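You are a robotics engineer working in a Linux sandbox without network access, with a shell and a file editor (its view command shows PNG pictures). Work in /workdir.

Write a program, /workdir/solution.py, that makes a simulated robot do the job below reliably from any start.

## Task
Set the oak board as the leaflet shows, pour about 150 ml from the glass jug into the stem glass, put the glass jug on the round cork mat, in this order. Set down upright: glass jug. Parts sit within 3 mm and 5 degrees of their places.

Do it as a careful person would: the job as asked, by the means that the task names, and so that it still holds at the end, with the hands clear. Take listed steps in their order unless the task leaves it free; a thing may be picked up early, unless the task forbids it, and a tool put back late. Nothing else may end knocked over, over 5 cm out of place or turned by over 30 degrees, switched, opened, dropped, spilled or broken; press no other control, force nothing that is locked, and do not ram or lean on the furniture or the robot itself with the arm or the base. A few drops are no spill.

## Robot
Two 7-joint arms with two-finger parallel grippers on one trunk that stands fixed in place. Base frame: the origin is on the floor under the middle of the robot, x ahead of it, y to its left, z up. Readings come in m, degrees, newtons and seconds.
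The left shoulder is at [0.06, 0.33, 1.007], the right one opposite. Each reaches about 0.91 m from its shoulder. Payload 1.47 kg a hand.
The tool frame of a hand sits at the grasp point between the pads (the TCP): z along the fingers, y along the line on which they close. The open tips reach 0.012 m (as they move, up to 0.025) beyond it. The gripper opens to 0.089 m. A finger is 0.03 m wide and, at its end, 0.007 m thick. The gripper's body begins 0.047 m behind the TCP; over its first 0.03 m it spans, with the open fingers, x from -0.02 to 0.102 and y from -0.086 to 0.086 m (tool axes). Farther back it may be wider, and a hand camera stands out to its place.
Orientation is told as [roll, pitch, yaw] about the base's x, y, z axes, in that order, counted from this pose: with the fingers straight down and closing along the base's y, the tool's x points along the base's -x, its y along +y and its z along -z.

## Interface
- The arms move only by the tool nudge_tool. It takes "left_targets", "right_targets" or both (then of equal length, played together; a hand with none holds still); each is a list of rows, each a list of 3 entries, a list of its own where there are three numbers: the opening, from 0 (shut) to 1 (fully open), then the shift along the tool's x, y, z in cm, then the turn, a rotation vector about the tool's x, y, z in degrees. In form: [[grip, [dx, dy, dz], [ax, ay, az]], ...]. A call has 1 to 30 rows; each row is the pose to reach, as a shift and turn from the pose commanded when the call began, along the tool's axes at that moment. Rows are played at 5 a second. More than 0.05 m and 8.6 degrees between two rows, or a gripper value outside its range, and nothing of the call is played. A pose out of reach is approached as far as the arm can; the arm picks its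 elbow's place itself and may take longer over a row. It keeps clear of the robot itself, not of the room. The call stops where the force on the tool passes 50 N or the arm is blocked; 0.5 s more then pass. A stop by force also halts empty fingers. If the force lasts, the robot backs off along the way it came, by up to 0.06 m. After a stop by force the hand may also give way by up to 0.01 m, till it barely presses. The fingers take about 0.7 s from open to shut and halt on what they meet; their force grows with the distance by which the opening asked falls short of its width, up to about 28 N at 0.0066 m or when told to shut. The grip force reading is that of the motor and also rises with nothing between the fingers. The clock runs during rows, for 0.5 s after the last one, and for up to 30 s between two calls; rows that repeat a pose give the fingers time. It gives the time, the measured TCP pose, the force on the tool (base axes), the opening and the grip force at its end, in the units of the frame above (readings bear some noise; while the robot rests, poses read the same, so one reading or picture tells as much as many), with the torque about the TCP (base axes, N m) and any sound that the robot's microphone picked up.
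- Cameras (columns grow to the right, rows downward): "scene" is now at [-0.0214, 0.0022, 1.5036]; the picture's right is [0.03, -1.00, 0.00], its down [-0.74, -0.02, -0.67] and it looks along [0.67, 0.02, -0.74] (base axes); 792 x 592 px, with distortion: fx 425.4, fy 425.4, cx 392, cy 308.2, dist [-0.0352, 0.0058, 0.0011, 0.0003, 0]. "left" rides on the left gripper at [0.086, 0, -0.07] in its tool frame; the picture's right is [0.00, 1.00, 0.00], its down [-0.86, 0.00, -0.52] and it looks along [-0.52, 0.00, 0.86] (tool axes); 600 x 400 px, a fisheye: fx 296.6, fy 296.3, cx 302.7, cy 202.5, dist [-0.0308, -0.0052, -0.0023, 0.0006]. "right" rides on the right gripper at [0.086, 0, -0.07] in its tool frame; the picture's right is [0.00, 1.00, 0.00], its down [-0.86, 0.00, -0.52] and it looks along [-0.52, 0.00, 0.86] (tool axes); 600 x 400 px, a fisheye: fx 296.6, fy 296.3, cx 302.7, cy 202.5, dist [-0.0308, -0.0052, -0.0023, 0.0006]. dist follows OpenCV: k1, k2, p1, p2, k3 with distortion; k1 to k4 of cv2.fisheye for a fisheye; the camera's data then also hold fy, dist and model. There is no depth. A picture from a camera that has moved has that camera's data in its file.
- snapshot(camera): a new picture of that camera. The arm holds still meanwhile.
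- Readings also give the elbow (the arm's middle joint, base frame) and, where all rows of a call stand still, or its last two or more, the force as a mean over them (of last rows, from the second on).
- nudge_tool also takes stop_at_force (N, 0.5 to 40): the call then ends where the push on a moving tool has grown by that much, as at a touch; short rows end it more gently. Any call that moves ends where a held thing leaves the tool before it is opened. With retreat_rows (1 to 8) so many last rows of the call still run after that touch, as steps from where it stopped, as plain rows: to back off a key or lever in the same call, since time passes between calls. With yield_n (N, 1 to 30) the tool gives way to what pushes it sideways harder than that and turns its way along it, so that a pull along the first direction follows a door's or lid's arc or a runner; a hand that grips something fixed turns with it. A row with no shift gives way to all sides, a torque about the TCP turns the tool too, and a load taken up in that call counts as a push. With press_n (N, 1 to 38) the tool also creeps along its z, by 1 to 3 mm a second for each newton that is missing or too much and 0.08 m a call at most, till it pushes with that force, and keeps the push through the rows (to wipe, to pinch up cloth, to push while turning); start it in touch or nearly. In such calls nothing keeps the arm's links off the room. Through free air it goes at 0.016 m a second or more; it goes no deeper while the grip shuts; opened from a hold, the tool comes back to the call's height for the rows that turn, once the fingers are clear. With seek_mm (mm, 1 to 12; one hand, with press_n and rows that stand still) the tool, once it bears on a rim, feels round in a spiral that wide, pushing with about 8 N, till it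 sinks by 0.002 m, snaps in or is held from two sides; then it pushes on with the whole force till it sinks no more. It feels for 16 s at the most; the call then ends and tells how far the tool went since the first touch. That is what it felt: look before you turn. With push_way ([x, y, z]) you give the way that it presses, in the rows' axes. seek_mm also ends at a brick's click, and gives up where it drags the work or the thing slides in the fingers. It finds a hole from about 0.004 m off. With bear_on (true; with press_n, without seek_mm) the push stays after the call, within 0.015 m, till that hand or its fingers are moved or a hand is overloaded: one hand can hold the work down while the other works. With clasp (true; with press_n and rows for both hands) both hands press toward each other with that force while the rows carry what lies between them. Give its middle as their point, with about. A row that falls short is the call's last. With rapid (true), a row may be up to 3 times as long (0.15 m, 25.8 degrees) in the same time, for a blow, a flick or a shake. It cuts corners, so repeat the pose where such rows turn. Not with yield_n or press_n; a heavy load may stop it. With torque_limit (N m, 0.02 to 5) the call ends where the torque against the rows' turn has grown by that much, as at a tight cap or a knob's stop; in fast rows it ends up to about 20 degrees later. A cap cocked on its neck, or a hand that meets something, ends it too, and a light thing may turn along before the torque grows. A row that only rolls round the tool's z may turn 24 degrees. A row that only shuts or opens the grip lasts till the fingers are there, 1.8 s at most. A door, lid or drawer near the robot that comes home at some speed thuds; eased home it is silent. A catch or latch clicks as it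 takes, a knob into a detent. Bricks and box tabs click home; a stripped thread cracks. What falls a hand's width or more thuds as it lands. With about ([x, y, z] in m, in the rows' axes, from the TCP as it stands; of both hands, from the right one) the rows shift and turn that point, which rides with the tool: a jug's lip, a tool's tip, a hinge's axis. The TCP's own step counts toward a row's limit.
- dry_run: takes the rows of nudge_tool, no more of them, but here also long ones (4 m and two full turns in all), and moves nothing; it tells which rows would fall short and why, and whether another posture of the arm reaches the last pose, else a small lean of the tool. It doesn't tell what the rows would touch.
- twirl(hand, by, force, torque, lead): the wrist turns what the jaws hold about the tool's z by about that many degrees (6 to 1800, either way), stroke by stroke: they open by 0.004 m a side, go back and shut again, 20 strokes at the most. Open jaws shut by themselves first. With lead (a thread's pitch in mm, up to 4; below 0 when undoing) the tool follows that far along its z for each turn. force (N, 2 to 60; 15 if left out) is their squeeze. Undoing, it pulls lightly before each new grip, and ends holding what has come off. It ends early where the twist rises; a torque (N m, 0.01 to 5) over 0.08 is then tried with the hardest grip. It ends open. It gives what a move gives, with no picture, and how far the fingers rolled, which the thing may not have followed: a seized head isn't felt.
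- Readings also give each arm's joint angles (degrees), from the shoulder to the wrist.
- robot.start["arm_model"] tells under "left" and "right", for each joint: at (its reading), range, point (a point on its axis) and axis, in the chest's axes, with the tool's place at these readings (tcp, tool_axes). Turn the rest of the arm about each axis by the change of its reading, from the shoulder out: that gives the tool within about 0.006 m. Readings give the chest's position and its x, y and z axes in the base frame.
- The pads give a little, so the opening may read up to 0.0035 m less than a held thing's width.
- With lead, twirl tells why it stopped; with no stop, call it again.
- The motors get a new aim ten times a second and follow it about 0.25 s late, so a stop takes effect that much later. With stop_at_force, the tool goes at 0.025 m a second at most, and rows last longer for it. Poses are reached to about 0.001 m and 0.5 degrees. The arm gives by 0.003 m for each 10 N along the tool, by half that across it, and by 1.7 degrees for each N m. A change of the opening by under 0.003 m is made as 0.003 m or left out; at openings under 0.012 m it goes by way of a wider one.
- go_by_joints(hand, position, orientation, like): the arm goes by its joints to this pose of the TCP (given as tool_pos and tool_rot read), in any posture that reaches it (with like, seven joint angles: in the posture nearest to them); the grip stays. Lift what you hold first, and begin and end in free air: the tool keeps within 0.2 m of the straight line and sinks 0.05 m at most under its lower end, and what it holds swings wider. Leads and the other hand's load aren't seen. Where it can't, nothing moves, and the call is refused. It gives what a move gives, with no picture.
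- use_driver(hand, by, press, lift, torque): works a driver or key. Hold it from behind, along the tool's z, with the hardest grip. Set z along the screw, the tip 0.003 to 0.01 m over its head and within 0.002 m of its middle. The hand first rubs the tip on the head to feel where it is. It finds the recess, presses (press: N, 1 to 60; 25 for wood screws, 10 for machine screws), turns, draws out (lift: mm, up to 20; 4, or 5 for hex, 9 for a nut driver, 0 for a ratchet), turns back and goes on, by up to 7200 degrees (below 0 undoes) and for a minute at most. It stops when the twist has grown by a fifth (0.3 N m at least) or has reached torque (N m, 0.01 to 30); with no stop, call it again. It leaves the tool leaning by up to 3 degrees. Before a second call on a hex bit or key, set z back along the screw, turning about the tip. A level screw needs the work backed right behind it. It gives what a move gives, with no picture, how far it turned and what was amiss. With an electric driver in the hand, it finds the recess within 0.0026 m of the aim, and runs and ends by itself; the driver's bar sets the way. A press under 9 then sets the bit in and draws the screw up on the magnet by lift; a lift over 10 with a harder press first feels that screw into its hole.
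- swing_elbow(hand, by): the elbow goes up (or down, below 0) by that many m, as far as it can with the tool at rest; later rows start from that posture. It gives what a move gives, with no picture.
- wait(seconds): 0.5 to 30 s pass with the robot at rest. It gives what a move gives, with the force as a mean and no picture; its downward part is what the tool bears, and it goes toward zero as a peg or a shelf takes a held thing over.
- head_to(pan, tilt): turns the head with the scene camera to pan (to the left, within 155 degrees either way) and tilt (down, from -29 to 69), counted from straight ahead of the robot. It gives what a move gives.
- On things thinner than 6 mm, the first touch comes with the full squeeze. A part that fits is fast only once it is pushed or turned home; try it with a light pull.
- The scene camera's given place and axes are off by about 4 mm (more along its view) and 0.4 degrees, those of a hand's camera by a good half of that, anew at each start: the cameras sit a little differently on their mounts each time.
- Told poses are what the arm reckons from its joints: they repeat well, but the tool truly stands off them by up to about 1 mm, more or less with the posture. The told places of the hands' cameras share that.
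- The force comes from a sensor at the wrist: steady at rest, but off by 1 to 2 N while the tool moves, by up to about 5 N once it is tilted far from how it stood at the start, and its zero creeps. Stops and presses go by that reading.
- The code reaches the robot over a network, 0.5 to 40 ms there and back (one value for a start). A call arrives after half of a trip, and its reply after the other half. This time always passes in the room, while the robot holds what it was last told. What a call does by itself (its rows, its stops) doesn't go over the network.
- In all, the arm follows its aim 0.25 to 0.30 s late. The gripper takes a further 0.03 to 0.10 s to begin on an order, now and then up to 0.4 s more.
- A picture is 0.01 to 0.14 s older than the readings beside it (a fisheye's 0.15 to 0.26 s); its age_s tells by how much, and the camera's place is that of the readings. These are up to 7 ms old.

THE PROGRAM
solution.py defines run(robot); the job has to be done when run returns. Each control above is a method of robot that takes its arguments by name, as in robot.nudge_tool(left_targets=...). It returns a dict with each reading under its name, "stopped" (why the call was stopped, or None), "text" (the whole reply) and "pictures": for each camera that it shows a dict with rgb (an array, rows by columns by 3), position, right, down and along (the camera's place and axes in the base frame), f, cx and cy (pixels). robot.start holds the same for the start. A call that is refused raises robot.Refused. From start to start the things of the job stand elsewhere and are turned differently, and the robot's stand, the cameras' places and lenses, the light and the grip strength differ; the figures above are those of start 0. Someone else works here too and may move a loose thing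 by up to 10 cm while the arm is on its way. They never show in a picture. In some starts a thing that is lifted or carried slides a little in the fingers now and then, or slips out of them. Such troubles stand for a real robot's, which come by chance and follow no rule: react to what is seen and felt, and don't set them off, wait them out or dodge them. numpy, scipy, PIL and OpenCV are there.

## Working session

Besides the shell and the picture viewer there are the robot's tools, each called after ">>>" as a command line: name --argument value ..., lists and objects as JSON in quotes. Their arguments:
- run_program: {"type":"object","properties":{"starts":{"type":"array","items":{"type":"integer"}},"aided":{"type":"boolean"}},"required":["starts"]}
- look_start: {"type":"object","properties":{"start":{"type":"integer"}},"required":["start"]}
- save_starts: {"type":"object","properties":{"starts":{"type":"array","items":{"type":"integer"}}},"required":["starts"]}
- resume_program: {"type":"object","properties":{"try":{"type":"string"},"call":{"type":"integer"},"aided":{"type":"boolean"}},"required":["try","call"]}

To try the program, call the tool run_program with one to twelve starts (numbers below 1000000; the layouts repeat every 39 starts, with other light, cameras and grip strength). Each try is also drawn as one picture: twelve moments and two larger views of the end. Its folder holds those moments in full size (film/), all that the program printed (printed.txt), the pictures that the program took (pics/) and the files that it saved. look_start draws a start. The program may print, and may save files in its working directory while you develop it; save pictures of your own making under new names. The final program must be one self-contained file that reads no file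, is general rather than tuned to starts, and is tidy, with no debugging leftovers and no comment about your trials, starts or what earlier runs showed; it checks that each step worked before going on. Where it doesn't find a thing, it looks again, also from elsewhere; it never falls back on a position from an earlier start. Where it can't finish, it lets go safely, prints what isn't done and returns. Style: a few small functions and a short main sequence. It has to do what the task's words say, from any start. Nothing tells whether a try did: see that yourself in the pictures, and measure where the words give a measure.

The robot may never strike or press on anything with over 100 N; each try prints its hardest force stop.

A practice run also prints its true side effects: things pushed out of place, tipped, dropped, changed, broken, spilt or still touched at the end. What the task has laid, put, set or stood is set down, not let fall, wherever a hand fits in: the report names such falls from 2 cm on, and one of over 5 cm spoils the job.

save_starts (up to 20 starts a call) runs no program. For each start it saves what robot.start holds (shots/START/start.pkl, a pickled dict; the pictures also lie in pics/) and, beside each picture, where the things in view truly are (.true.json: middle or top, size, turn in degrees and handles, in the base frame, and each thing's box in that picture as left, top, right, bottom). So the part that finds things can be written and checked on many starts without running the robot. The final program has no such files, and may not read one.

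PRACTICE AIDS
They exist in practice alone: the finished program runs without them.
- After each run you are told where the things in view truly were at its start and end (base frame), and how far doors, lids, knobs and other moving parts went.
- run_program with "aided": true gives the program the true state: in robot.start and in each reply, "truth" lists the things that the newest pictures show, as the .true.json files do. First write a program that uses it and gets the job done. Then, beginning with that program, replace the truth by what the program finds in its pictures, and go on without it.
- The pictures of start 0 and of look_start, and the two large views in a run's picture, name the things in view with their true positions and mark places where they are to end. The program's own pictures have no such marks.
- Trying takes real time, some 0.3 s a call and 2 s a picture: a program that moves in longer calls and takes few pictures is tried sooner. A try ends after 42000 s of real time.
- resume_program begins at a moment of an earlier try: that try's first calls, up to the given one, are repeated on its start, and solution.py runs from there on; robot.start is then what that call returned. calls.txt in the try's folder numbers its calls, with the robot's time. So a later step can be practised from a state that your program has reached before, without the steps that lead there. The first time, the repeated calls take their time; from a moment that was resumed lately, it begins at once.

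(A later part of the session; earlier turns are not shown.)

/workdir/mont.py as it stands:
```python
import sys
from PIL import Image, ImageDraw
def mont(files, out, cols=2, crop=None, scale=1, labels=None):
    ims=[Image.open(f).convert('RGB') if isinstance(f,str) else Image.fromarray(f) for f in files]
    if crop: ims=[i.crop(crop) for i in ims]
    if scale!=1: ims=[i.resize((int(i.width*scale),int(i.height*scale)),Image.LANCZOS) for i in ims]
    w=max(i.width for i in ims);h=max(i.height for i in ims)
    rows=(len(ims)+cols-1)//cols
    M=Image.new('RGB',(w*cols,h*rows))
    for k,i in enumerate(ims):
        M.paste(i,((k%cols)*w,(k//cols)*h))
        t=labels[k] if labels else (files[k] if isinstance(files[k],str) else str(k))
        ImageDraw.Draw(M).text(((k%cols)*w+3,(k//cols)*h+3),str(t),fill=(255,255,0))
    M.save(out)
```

View /workdir/v/s2.png

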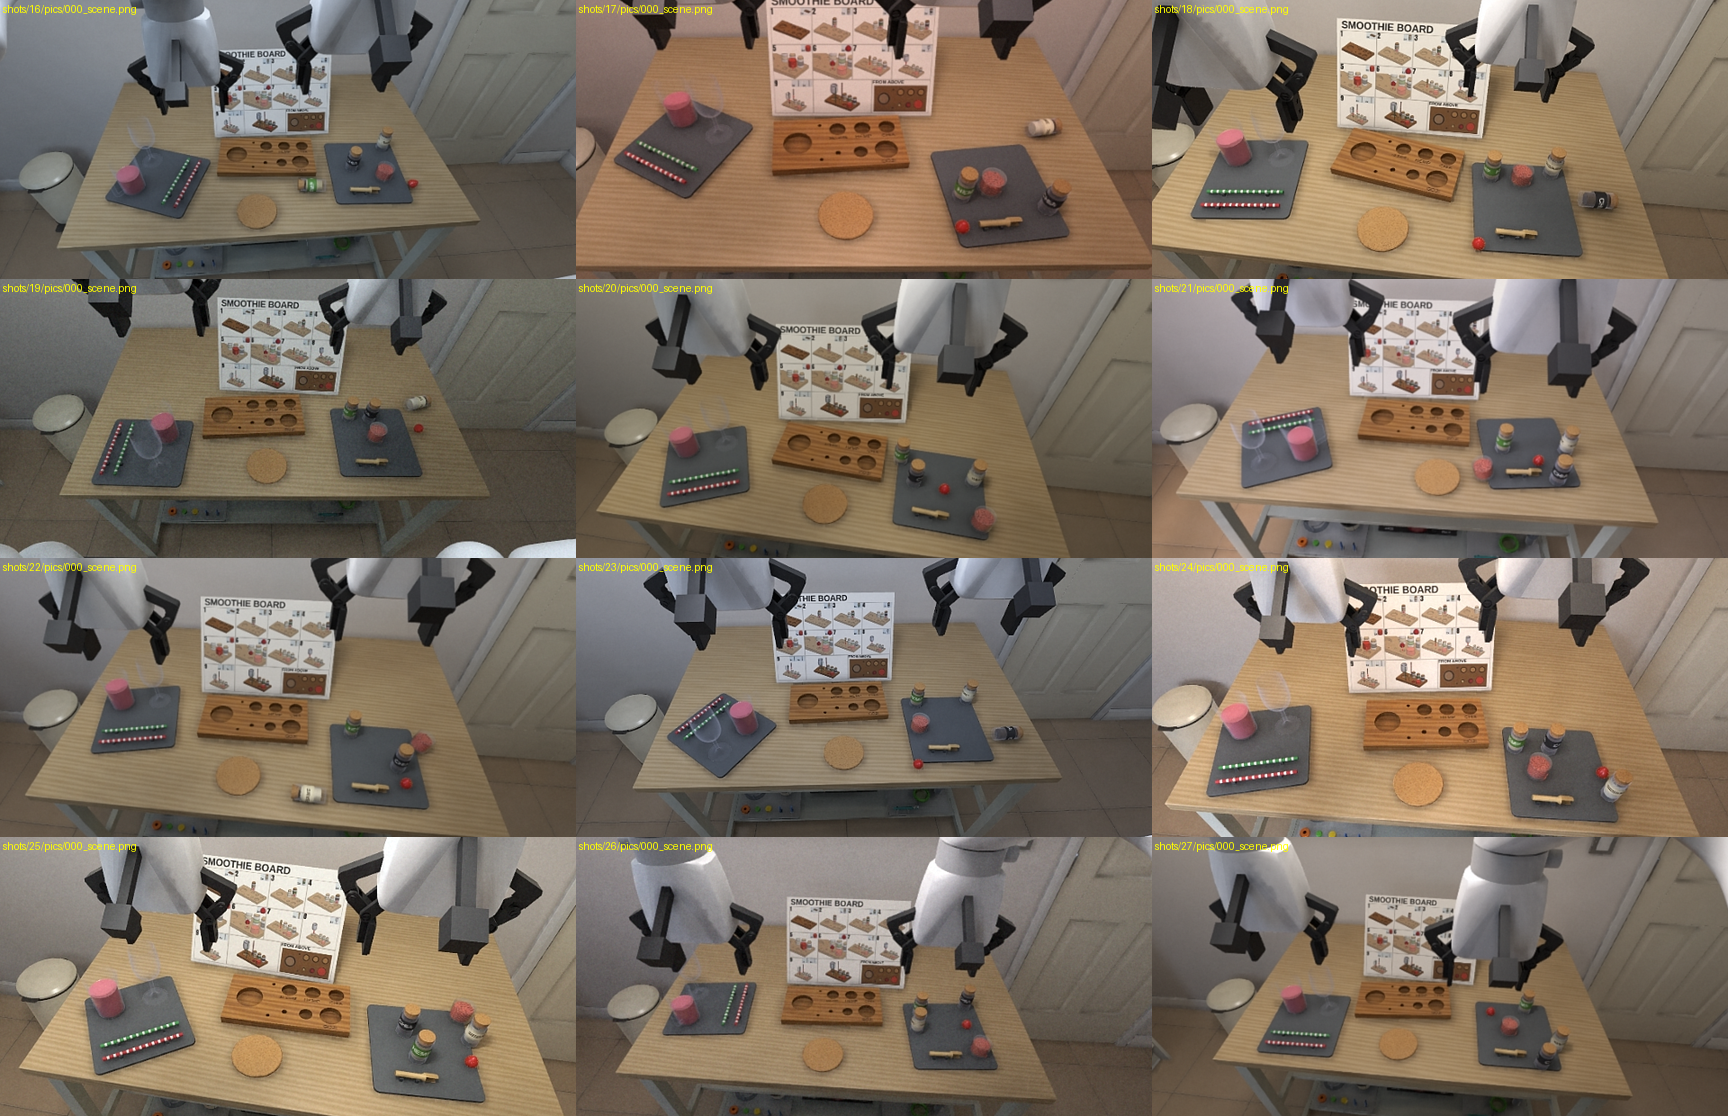

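View /workdir/v/s3.png

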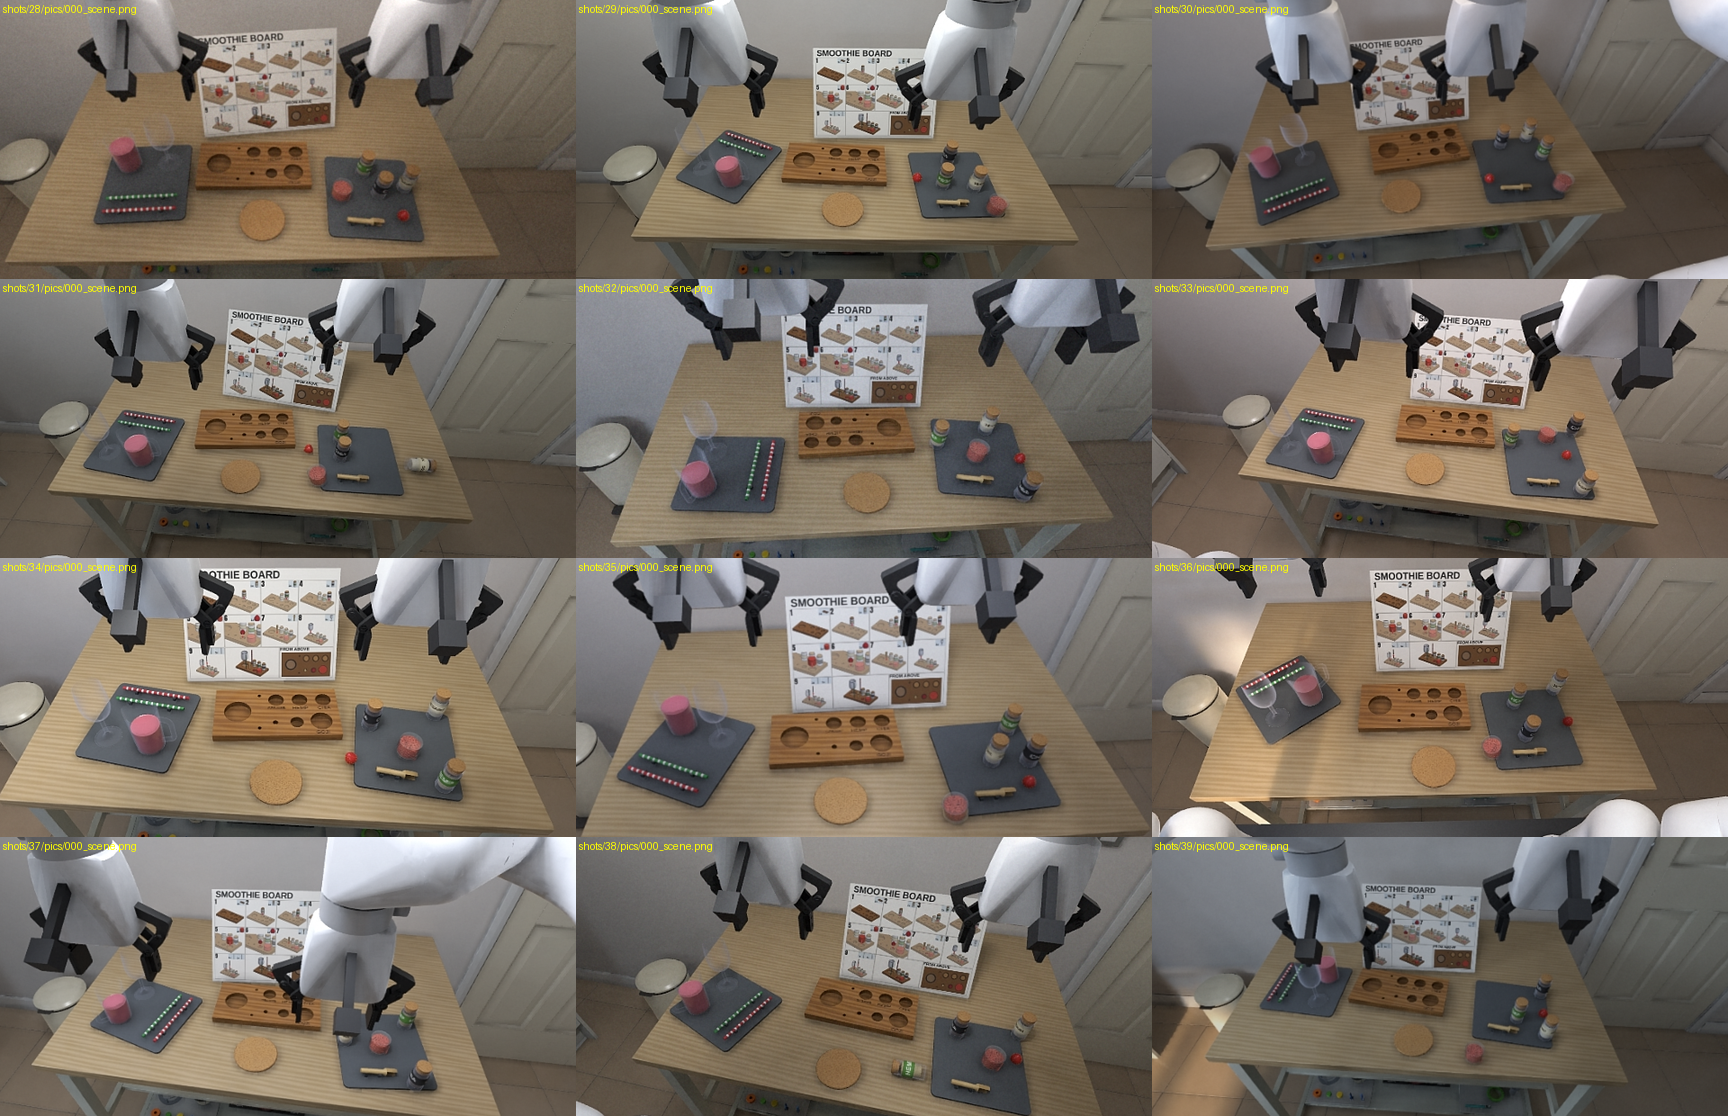

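```bash
cd /workdir; cat > base0.py <<'E'
import numpy as np, cv2, pickle, os, time
from scipy.spatial.transform import Rotation as Rot
R0 = np.diag([-1.0, 1.0, -1.0])
def rpy2R(rpy): return Rot.from_euler('xyz', rpy, degrees=True).as_matrix() @ R0
def R2rpy(R): return Rot.from_matrix(R @ R0).as_euler('xyz', degrees=True)
def aim(az, tilt, roll=0):
    return Rot.from_euler('z', az, degrees=True).as_matrix() @ Rot.from_euler('y', -tilt, degrees=True).as_matrix() @ R0 @ Rot.from_euler('z', roll, degrees=True).as_matrix()
class Arm:
    def __init__(s, robot, side):
        s.robot, s.side = robot, side
        s.read(robot.start); s.p, s.R, s.g = s.mp.copy(), s.mR.copy(), 1.0
    def read(s, r):
        s.r = r
        s.mp = np.array(r[s.side+'_tool_pos']); s.mR = rpy2R(r[s.side+'_tool_rot'])
        s.q = np.array(r[s.side+'_joint angles']); s.f = np.array(r[s.side+'_force']); s.w = r[s.side+'_width']
    def move(s, p=None, R=None, g=None, step=0.04, turn=8.0, hold=0, verbose=True, **kw):
        p = s.p if p is None else np.array(p, float); R = s.R if R is None else R; g = s.g if g is None else g
        rv = Rot.from_matrix(s.R.T @ R).as_rotvec()
        n = int(max(1, np.ceil(np.linalg.norm(p-s.p)/step), np.ceil(np.degrees(np.linalg.norm(rv))/turn)))
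        poses = [(s.p+(p-s.p)*k/n, s.R @ Rot.from_rotvec(rv*k/n).as_matrix()) for k in range(1, n+1)]
        poses += poses[-1:]*hold
        for i in range(0, len(poses), 30):
            ch = poses[i:i+30]
            rows = [[g, list(100*s.R.T@(a-s.p)), list(np.degrees(Rot.from_matrix(s.R.T@b).as_rotvec()))] for a, b in ch]
            r = s.robot.nudge_tool(**{s.side+'_targets': rows}, **kw)
            s.read(r); s.g = g
            s.p, s.R = ch[-1]
            if verbose: print(s.side, 't', r['time'], 'err', np.round(1000*(s.mp-s.p), 1), np.round(np.degrees(Rot.from_matrix(s.mR@s.R.T).as_rotvec()), 2), 'q', s.q, 'f', s.f, 'w', s.w, r['stopped'], list(r['pictures']))
            if r['stopped'] or np.linalg.norm(s.mp-s.p) > 0.006:
                print(r['text'])
                s.p, s.R = s.mp.copy(), s.mR.copy()
                break
        return r
    def cam_at(s, target, dist, az, elev):
        R = aim(az, 90-elev-31.2)
        along = R @ np.array([-0.518, 0, 0.855])
        return s.move(np.array(target)-along*dist-R@np.array([0.086, 0, -0.07]), R)
    def snap(s):
        return s.robot.snapshot(camera=s.side)
E
cat > cam.py <<'E'
import numpy as np, cv2
def rays(pic, uv):
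    uv=np.asarray(uv,float).reshape(-1,1,2)
    K=np.array([[pic['f'],0,pic['cx']],[0,pic['fy'],pic['cy']],[0,0,1]])
    d=np.array(pic['dist'],float)
    n=cv2.fisheye.undistortPoints(uv,K,d) if pic['model']=='fisheye' else cv2.undistortPoints(uv,K,d)
    n=n.reshape(-1,2)
    v=n[:,:1]*np.array(pic['right'])+n[:,1:]*np.array(pic['down'])+np.array(pic['along'])
    return v/np.linalg.norm(v,axis=1,keepdims=True)
def onz(pic,uv,z):
    v=rays(pic,uv);o=np.array(pic['position'])
    return o+v*((z-o[2])/v[:,2:])
def project(pic,P):
    P=np.asarray(P,float); d=P-np.array(pic['position'])
    x,y,z=d@np.array(pic['right']),d@np.array(pic['down']),d@np.array(pic['along'])
    k=pic['dist']
    if pic['model']=='fisheye':
        r=np.hypot(x,y)+1e-12;t=np.arctan2(r,z);t2=t*t
        s=t*(1+t2*(k[0]+t2*(k[1]+t2*(k[2]+t2*k[3]))))/r
        a,b=x*s,y*s
    else:
        x,y=x/z,y/z;r2=x*x+y*y;s=1+r2*(k[0]+r2*(k[1]+r2*k[4]))
        a=x*s+2*k[2]*x*y+k[3]*(r2+2*x*x);b=y*s+k[2]*(r2+2*y*y)+2*k[3]*x*y
    return np.stack([pic['cx']+pic['f']*a,pic['cy']+pic['fy']*b],-1)
def load(path):
    import json
    p=json.load(open(path[:-4]+'.json'));p['rgb']=cv2.imread(path)[:,:,::-1].copy()
    for k in ('position','right','down','along','dist'): p[k]=np.array(p[k],float)
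    return p
E
python3 - <<'E'
from cam import *
import json
p=load('shots/15/pics/000_scene.png')
print(onz(p,[(335,255),(514,267)],0.74))
print(onz(p,[(90,396),(746,452),(222,155),(625,183)],0.74))
for x in json.load(open('shots/15/pics/000_scene.true.json'))['things']: print(x)
print(rays(p,[(338,121),(528,128)]),p['position'])
E
```

```text
[[ 0.69201973  0.20652968  0.74      ]
 [ 0.69009198 -0.21992188  0.74      ]]
[[ 0.28357455  0.61602827  0.74      ]
 [ 0.2794153  -0.59877262  0.74      ]
 [ 1.07739792  0.61694781  0.74      ]
 [ 1.04488126 -0.56339306  0.74      ]]
{'name': 'oak board', 'centre': [0.569, 0.011, 0.752], 'size': [0.32, 0.16, 0.024], 'yaw': -87.0, 'tilt': 0, 'foot_top_z': [0.74, 0.764], 'box': [337, 263, 492, 332]}
{'name': 'stem glass', 'centre': [0.469, 0.448, 0.833], 'size': [0.069, 0.069, 0.17], 'yaw': 53.0, 'tilt': 0, 'foot_top_z': [0.748, 0.918], 'box': [157, 253, 219, 333]}
{'name': 'jar of sesame seeds', 'centre': [0.525, -0.335, 0.79], 'size': [0.04, 0.04, 0.085], 'yaw': 147.0, 'tilt': 0, 'foot_top_z': [0.748, 0.833], 'box': [569, 293, 602, 332]}
{'name': 'jar of hemp seeds', 'centre': [0.535, -0.263, 0.79], 'size': [0.04, 0.04, 0.085], 'yaw': -73.0, 'tilt': 0, 'foot_top_z': [0.748, 0.833], 'box': [534, 287, 563, 327]}
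{'name': 'jar of chia seeds', 'centre': [0.393, -0.388, 0.79], 'size': [0.04, 0.04, 0.085], 'yaw': 32.0, 'tilt': 0, 'foot_top_z': [0.748, 0.833], 'box': [607, 353, 646, 393]}
{'name': 'covered dish of goji berries', 'centre': [0.447, -0.275, 0.77], 'size': [0.054, 0.054, 0.044], 'yaw': -115.0, 'tilt': 0, 'foot_top_z': [0.748, 0.792], 'box': [541, 332, 575, 367]}
{'name': 'garnish strawberry', 'centre': [0.409, -0.179, 0.761], 'size': [0.029, 0.028, 0.027], 'yaw': 92.0, 'tilt': 0, 'foot_top_z': [0.748, 0.775], 'box': [499, 358, 515, 374]}
{'name': 'wooden seed scoop', 'centre': [0.375, -0.268, 0.762], 'size': [0.02, 0.02, 0.092], 'yaw': 90.0, 'tilt': 95, 'foot_top_z': [0.748, 0.775], 'box': [532, 379, 583, 391]}
{'name': 'red paper straw', 'centre': [0.561, 0.303, 0.759], 'size': [0.008, 0.008, 0.19], 'yaw': 143.0, 'tilt': 90, 'foot_top_z': [0.754, 0.764], 'box': [254, 265, 313, 313]}
{'name': 'green paper straw', 'centre': [0.529, 0.327, 0.759], 'size': [0.008, 0.008, 0.19], 'yaw': 143.0, 'tilt': 90, 'foot_top_z': [0.754, 0.764], 'box': [241, 274, 298, 324]}
{'name': 'glass jug', 'centre': [0.388, 0.341, 0.808], 'size': [0.076, 0.113, 0.12], 'yaw': 143.0, 'tilt': 0, 'foot_top_z': [0.748, 0.868], 'box': [198, 300, 255, 365]}
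{'name': 'round cork mat', 'top': [0.388, 0.014, 0.748], 'size': [0.11, 0.11], 'yaw': -75.0}
[[ 0.85212407  0.1882219  -0.48832068]
 [ 0.85103994 -0.20662281 -0.48274013]] [-0.0273  0.0065  1.4973]
```

```bash
cd /workdir; cat base0.py > solution.py; cat >> solution.py <<'E'
def run(robot):
    print(os.getcwd(), os.listdir('.'), os.path.exists('/workdir/cam.py'))
    L, R = Arm(robot,'left'), Arm(robot,'right')
    R.move([0.3,-0.45,1.15])
    L.move([0.4,0.1,1.1])
    L.cam_at([0.75,-0.005,0.885],0.30,0,22); L.snap()
    for y,z in [(0.11,0.95),(-0.11,0.95),(-0.11,0.86),(0.0,0.86),(0.11,0.86)]:
        L.cam_at([0.75+(z-0.885)*0.36,y,z],0.19,0,22); L.snap()
    for y,z in [(0.12,0.80),(0,0.80),(-0.12,0.80)]:
        L.cam_at([0.75+(z-0.885)*0.36,y,z],0.19,0,32); L.snap()
    L.cam_at([0.569,0.011,0.764],0.25,0,75); L.snap()
    L.move(L.p+[0,0,0.15])
    L.cam_at([0.47,0.36,0.78],0.33,0,75); L.snap()
    R.cam_at([0.45,-0.28,0.76],0.28,0,75); r=R.snap()
    print(r['text'])
    print(robot.dry_run(left_targets=[[1,[0,0,60],[0,0,0]]])['text'])
E
```

```text
(no output)
```

>>> run_program --starts '[15]' --aided true

```text
start 15: the program ran to its end; ended at 31 s after 28 calls; force stops 0; side effects: none; picture: runs/003_start15/film.png
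truly, at the start (base frame, m): oak board middle [0.569, 0.011, 0.752], turned -87.0 degrees; stem glass middle [0.469, 0.448, 0.833], turned 53.0 degrees; jar of sesame seeds middle [0.525, -0.335, 0.79], turned 147.0 degrees; jar of hemp seeds middle [0.535, -0.263, 0.79], turned -73.0 degrees; jar of chia seeds middle [0.393, -0.388, 0.79], turned 32.0 degrees; covered dish of goji berries middle [0.447, -0.275, 0.77], turned -115.0 degrees; garnish strawberry middle [0.409, -0.179, 0.761], turned 92.0 degrees; wooden seed scoop middle [0.375, -0.268, 0.762], turned 90.0 degrees; red paper straw middle [0.561, 0.303, 0.759], turned 143.0 degrees; green paper straw middle [0.529, 0.327, 0.759], turned 143.0 degrees; glass jug middle [0.388, 0.341, 0.808], turned 143.0 degrees; round cork mat top [0.388, 0.014, 0.748], turned -75.0 degrees
truly, at the end (base frame, m): oak board middle [0.569, 0.011, 0.752], turned -87.0 degrees; stem glass middle [0.469, 0.448, 0.833], turned 53.0 degrees; jar of sesame seeds middle [0.525, -0.335, 0.79], turned 147.0 degrees; jar of hemp seeds middle [0.535, -0.263, 0.79], turned -73.0 degrees; jar of chia seeds middle [0.393, -0.388, 0.79], turned 32.0 degrees; covered dish of goji berries middle [0.447, -0.275, 0.77], turned -115.0 degrees; garnish strawberry middle [0.409, -0.179, 0.761], turned 92.0 degrees; wooden seed scoop middle [0.375, -0.268, 0.762], turned 90.0 degrees; red paper straw middle [0.561, 0.303, 0.759], turned 143.0 degrees; green paper straw middle [0.529, 0.327, 0.759], turned 143.0 degrees; glass jug middle [0.388, 0.341, 0.808], turned 143.0 degrees; round cork mat top [0.388, 0.014, 0.748], turned -75.0 degrees; dark grey board middle [0.465, -0.294, 0.749], turned -88.0 degrees; dark grey board middle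 [0.48, 0.364, 0.749], turned 53.0 degrees; round cork mat middle [0.388, 0.014, 0.744], turned -75.0 degrees; serving leaflet middle [0.779, -0.003, 0.873], turned -90.0 degrees
f [-0.1  0.9  0.9] w 0.0888 None []
left t 10.2 err [0.1 0.8 0.5] [-0.08  0.1   0.14] q [  43.5   46.2   -8.    54.8  -21.3   51.8 -131.3] f [-0.8  0.8  0. ] w 0.0888 None []
left t 12.2 err [0.6 0.2 0.2] [-0.08  0.1   0.04] q [  48.7   42.8  -12.7   75.1  -25.1   36.8 -121.7] f [-1.   0.5  0.6] w 0.0888 None []
left t 14.2 err [ 0.5 -0.9  0.2] [-0.08  0.1   0.04] q [  42.6   29.6  -13.9   97.1  -29.    25.  -124.3] f [-0.7  0.4  0.5] w 0.0888 None []
left t 15.5 err [0.5 0.  0.1] [-0.08  0.1   0.04] q [  35.    20.9  -16.   111.7  -27.9   15.4 -133.3] f [-0.8  0.8  0.6] w 0.0888 None []
left t 17.3 err [-0.  -0.2 -0. ] [0.18 0.1  0.09] q [  26.4   24.9   -6.7  109.   -17.6   22.1 -144.2] f [-0.2  0.3  0.5] w 0.0888 None []
left t 19.3 err [ 1.6  1.6 -0.2] [0.09 0.1  0.05] q [  37.2   34.4   -7.7   93.2  -18.5   31.  -134.1] f [-0.5  0.4  0.6] w 0.0888 None []
left t 20.7 err [ 1.1  1.  -0. ] [0.09 0.1  0.05] q [  43.7   49.8   -5.5   66.3  -18.5   45.1 -128.2] f [-0.6  0.1  0.4] w 0.0888 None []
left t 23.3 err [ 0.2 -0.  -0.3] [-0.1  -0.    0.13] q [  25.4   41.9    5.9   64.5    4.3   87.8 -150.2] f [0.2 0.2 0. ] w 0.0888 None []
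left t 24.8 err [ -0.1  -0.  -29.2] [-0.1  -0.1   0.33] q [  27.1   55.4    7.2   20.6    3.   117.9 -146.8] f [ 0.4  0.4 -0.3] w 0.0888 None []
time: 24.8
left_tool_pos: [0.5672, 0.011, 1.035]
left_tool_rot: [-0.1, 16.1, 0.3]
left_force: [0.4, 0.4, -0.3]
left_ft_torque: [-0.04, 0.06, 0.02]
left_width: 0.0888
left_finger_force: 0.1
left_joint angles: [27.1, 55.4, 7.2, 20.6, 3.0, 117.9, -146.8]
left_elbow: [0.298, 0.2012, 1.131]
left hand out of reach, approached as far as the arm can: row 4 (row 4: the arm is stretched; short by 0.03 m and 0.0 degrees)
right_tool_pos: [0.3, -0.45, 1.1502]
right_tool_rot: [0.0, 0.0, 0.0]
right_force: [-0.2, -0.3, 0.3]
right_ft_torque: [0.04, -0.03, 0.0]
right_width: 0.0888
right_finger_force: 0.2
right_joint angles: [51.6, -58.1, -34.1, 115.9, -31.3, 113.7, -161.8]
right_elbow: [-0.0571, -0.5251, 1.1991]
left joints allow a turn about the tool's z of: [30.0, -330.0]
chest position: [0.0, -0.0002, 1.007]
chest axes: [[1.0, 0.0, 0.0], [0.0, 1.0, 0.0], [0.0, 0.0, 1.0]]
head pan, tilt: [5.0, 52.9]
left t 28.4 err [ 1.2  0.2 -0.6] [-0.19 -0.2  -0.14] q [ -92.4   29.2  103.2  110.9  -23.7   93.1 -161.4] f [ 0.1 -0.1  0.3] w 0.0888 None []
right t 30.6 err [-0.4  0.3 -0.5] [-0.   0.2  0.2] q [  95.4  -20.1  -82.3  121.2  -15.7   78.6 -158.3] f [0.  0.7 0.3] w 0.0888 None []
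taken
every row is in reach
```

```bash
cd /workdir; ls runs/003_start15 runs/003_start15/*/; head -c 600 runs/003_start15/printed.txt; head -c 800 runs/003_start15/calls.txt; python3 -c "
from mont import mont
import glob,cv2
fs=sorted(glob.glob('runs/003_start15/pics/*_left.png'))[1:]
print(fs)
ims=[cv2.imread(f)[::-1,::-1,::-1].copy() for f in fs]
mont(ims[:9],'v/a.png',3)
"
```

```text
runs/003_start15:
calls.txt
film
film.png
pics
printed.txt
solution.py

runs/003_start15/film/:
00_0s.png
01_6s.png
02_6s.png
03_12s.png
04_12s.png
05_17s.png
06_17s.png
07_23s.png
08_23s.png
09_28s.png
10_28s.png
11_31s.png

runs/003_start15/pics/:
000_left.json
000_left.png
000_right.json
000_right.png
000_scene.json
000_scene.png
005_left.json
005_left.png
007_left.json
007_left.png
009_left.json
009_left.png
012_left.json
012_left.png
014_left.json
014_left.png
016_left.json
016_left.png
019_left.json
019_left.png
021_left.json
021_left.png
023_left.json
023_left.png
026_left.json
026_left.png
030_left.json
030_left.png
032_right.json
032_right.png
/workdir/runs/003_start15 ['.link', 'solution.py', 'printed.txt', 'pics'] True
right t 2.4 err [-0.5  0.1 -0.7] [0.1 0.  0. ] q [  51.6  -58.4  -34.1  116.1  -31.3  113.7 -161.8] f [0.1 0.1 0.1] w 0.0888 None []
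left t 3.8 err [ 0.  -0.4  0.6] [0. 0. 0.] q [  47.2  -13.   -11.2  108.4   -2.7   84.4 -143.3] f [0.  0.  0.4] w 0.0888 None []
left t 5.6 err [ 0.3 -0.7  1.3] [-0.08  0.1   0.14] q [  46.1   11.    -9.4  110.6  -36.8   33.6 -116. ] f [-0.6  0.2  0.8] w 0.0888 None []
left t 7.5 err [0.6 0.3 0.8] [-0.16  0.1   0.08] q [  30.1   19.2  -10.6   98.6  -18.5   29.1 -145.2] f [-0.1  0.9  0.1 2.4 s nudge_tool
2 3.8 s nudge_tool
3 5.6 s nudge_tool
4 5.6 s snapshot
5 7.5 s nudge_tool
6 7.6 s snapshot
7 10.2 s nudge_tool
8 10.2 s snapshot
9 12.2 s nudge_tool
10 12.2 s snapshot
11 14.2 s nudge_tool
12 14.2 s snapshot
13 15.5 s nudge_tool
14 15.5 s snapshot
15 17.3 s nudge_tool
16 17.3 s snapshot
17 19.3 s nudge_tool
18 19.4 s snapshot
19 20.7 s nudge_tool
20 20.7 s snapshot
21 23.3 s nudge_tool
22 23.3 s snapshot
23 24.8 s nudge_tool
24 28.4 s nudge_tool
25 28.4 s snapshot
26 30.6 s nudge_tool
27 30.7 s snapshot
28 30.7 s dry_run
['runs/003_start15/pics/005_left.png', 'runs/003_start15/pics/007_left.png', 'runs/003_start15/pics/009_left.png', 'runs/003_start15/pics/012_left.png', 'runs/003_start15/pics/014_left.png', 'runs/003_start15/pics/016_left.png', 'runs/003_start15/pics/019_left.png', 'runs/003_start15/pics/021_left.png', 'runs/003_start15/pics/023_left.png', 'runs/003_start15/pics/026_left.png', 'runs/003_start15/pics/030_left.png']
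```

View /workdir/v/a.png

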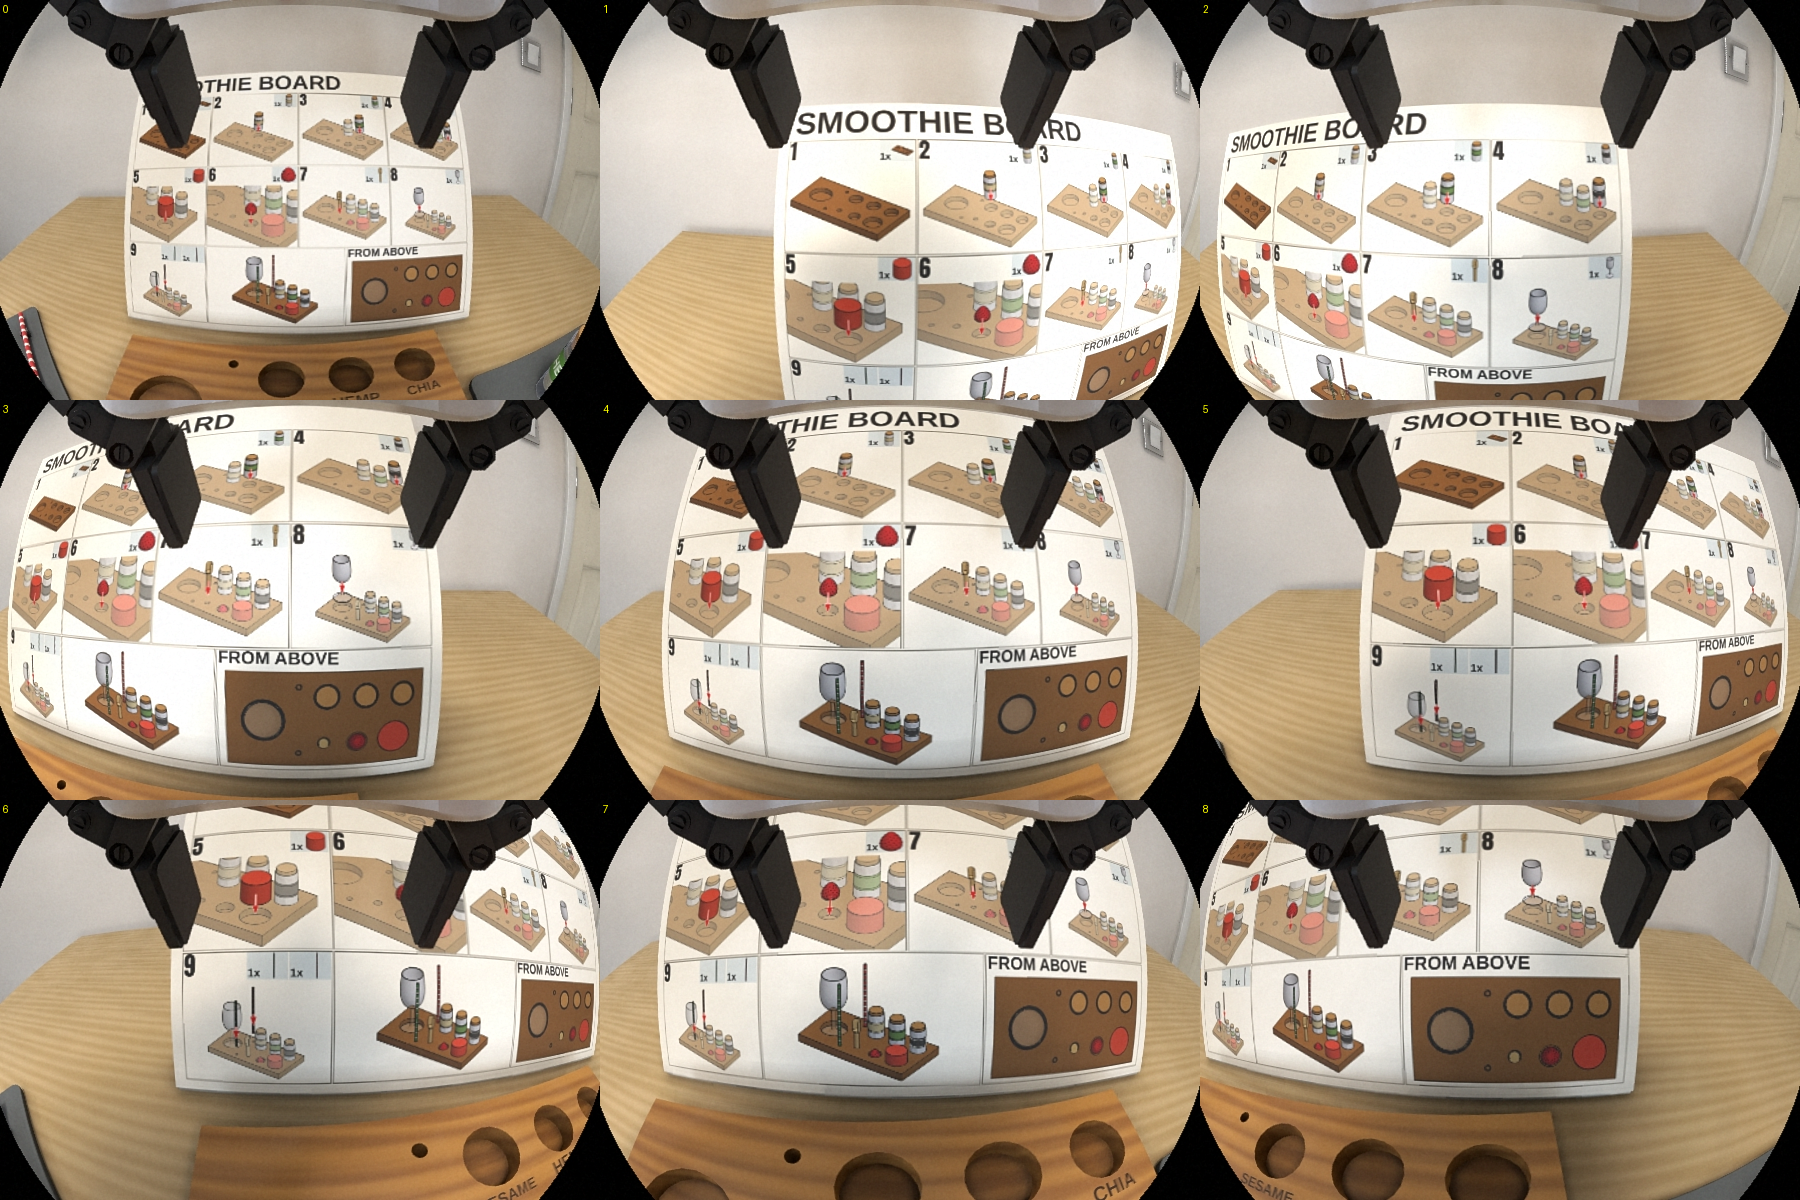

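```bash
cd /workdir; python3 -c "
from mont import mont
import glob,cv2
d='runs/003_start15/pics/'
f=lambda n:cv2.imread(d+n)[::-1,::-1,::-1].copy()
z=lambda im,x0,y0,x1,y1,s:cv2.resize(im[y0:y1,x0:x1],None,fx=s,fy=s,interpolation=cv2.INTER_CUBIC)
mont([z(f('021_left.png'),180,150,360,290,4),z(f('012_left.png'),140,115,320,255,4),z(f('019_left.png'),170,145,350,285,4),z(f('023_left.png'),200,140,440,300,3)],'v/a.png',2)
mont([f('026_left.png'),f('030_left.png'),f('032_right.png')],'v/b.png',2,scale=1.6)
"
```

```text
(no output)
```

View /workdir/v/a.png

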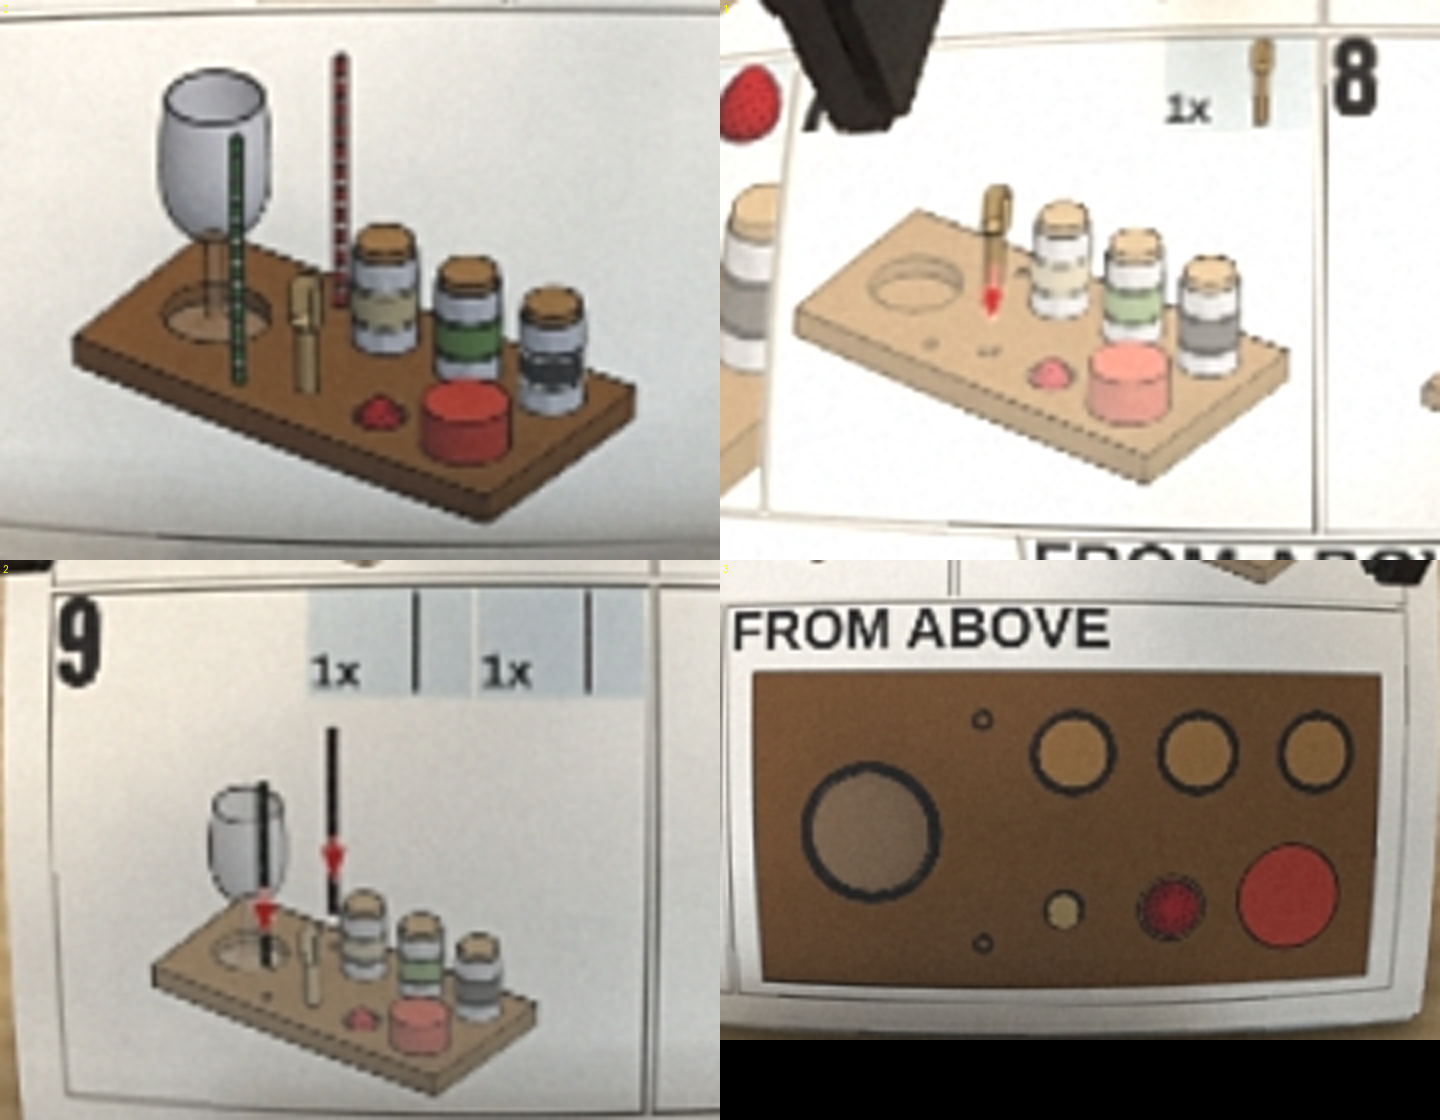

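View /workdir/v/b.png

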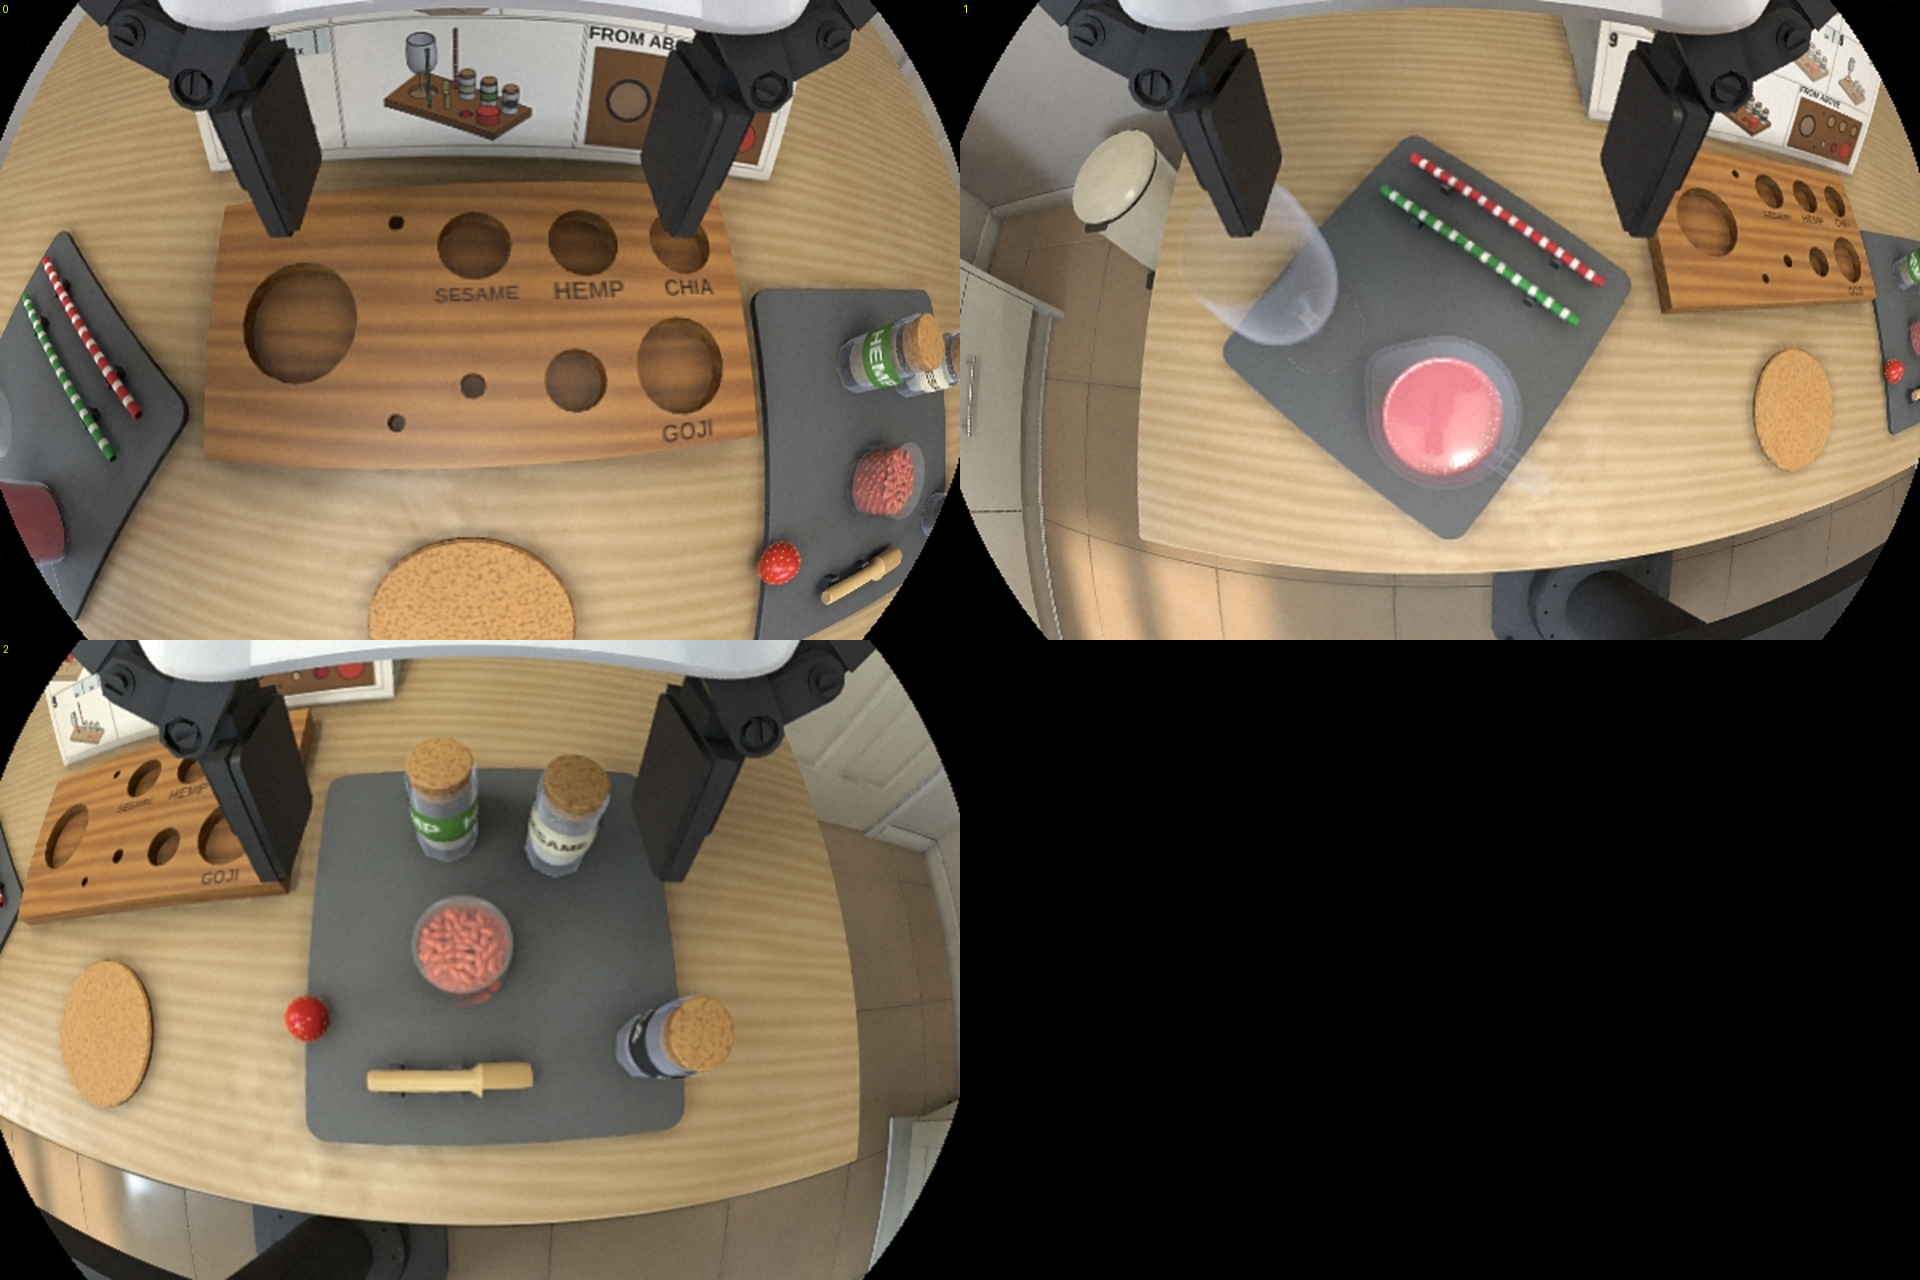

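```bash
cd /workdir
pip list 2>/dev/null | head -40; free -g; cat > ortho.py <<'E'
from cam import *
def ortho(pic,c,yaw,z,w,h,res):
    u=(np.arange(int(w/res))+0.5)*res-w/2; v=h/2-(np.arange(int(h/res))+0.5)*res
    U,V=np.meshgrid(u,v);a=np.radians(yaw)
    P=np.stack([c[0]+U*np.cos(a)-V*np.sin(a),c[1]+U*np.sin(a)+V*np.cos(a),np.full_like(U,z)],-1)
    uv=project(pic,P).astype(np.float32)
    return cv2.remap(pic['rgb'],uv[...,0],uv[...,1],cv2.INTER_CUBIC)
E
python3 - <<'E'
from ortho import *
from scipy.ndimage import map_coordinates, gaussian_filter
p=load('runs/003_start15/pics/026_left.png')
res=0.0003
im=ortho(p,(0.569,0.011),-87,0.764,0.36,0.21,res)
g=gaussian_filter(im.astype(float).sum(2),1.5)
H={'glass':(-100,0,35),'red':(-40,58,5),'green':(-40,-55,5),'ses':(5,42,22),'hemp':(68,42,22),'chia':(130,42,22),'scoop':(0,-38,7),'berry':(55,-38,17),'goji':(118,-33,29)}
out=im.copy()
for n,(x,y,r) in H.items():
    for it in range(6):
        a=np.linspace(0,2*np.pi,72,endpoint=False);s=np.arange(-4,4.01,0.1)*(1 if it<2 else 0.4)
        X=x+np.cos(a)[:,None]*(r+s);Y=y+np.sin(a)[:,None]*(r+s)
        v=map_coordinates(g,[(105-Y)/0.3-0.5,(X+180)/0.3-0.5],order=1)
        k=np.argmax(np.gradient(v,axis=1),1);d=s[k]
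        A=np.c_[np.cos(a),np.sin(a),np.ones(72)];w=np.ones(72)
        for _ in range(5):
            sol=np.linalg.lstsq(A*w[:,None],d*w,rcond=None)[0];w=1/np.sqrt(1+((d-A@sol)/0.3)**2)
        x+=sol[0];y+=sol[1];r+=sol[2]
    print(n,round(x,2),round(y,2),round(2*r,2),np.median(abs(d-A@sol)))
    cv2.circle(out,(int((x+180)/0.3),int((105-y)/0.3)),int(r/0.3),(0,255,0),1)
cv2.rectangle(out,(int(20/0.3),int(25/0.3)),(int(340/0.3),int(185/0.3)),(0,0,255),1)
cv2.imwrite('v/a.png',out[:,:,::-1])
E
```

```text
               total        used        free      shared  buff/cache   available
Mem:               3           0           3           0           0           3
Swap:              0           0           0
glass -96.9 0.66 69.5 0.15964796842034618
red -40.81 56.17 8.84 0.08857610578089056
green -41.46 -55.53 9.11 0.06892173745477202
ses 2.94 39.92 40.82 0.1405445591395491
hemp 64.85 39.53 40.9 0.10939194321973114
chia 126.52 39.13 40.84 0.10116311939346222
scoop -1.49 -37.77 13.2 0.1011222637537426
berry 52.35 -38.08 33.43 0.08890354273273185
goji 114.22 -34.45 54.73 0.09526092103067274
```

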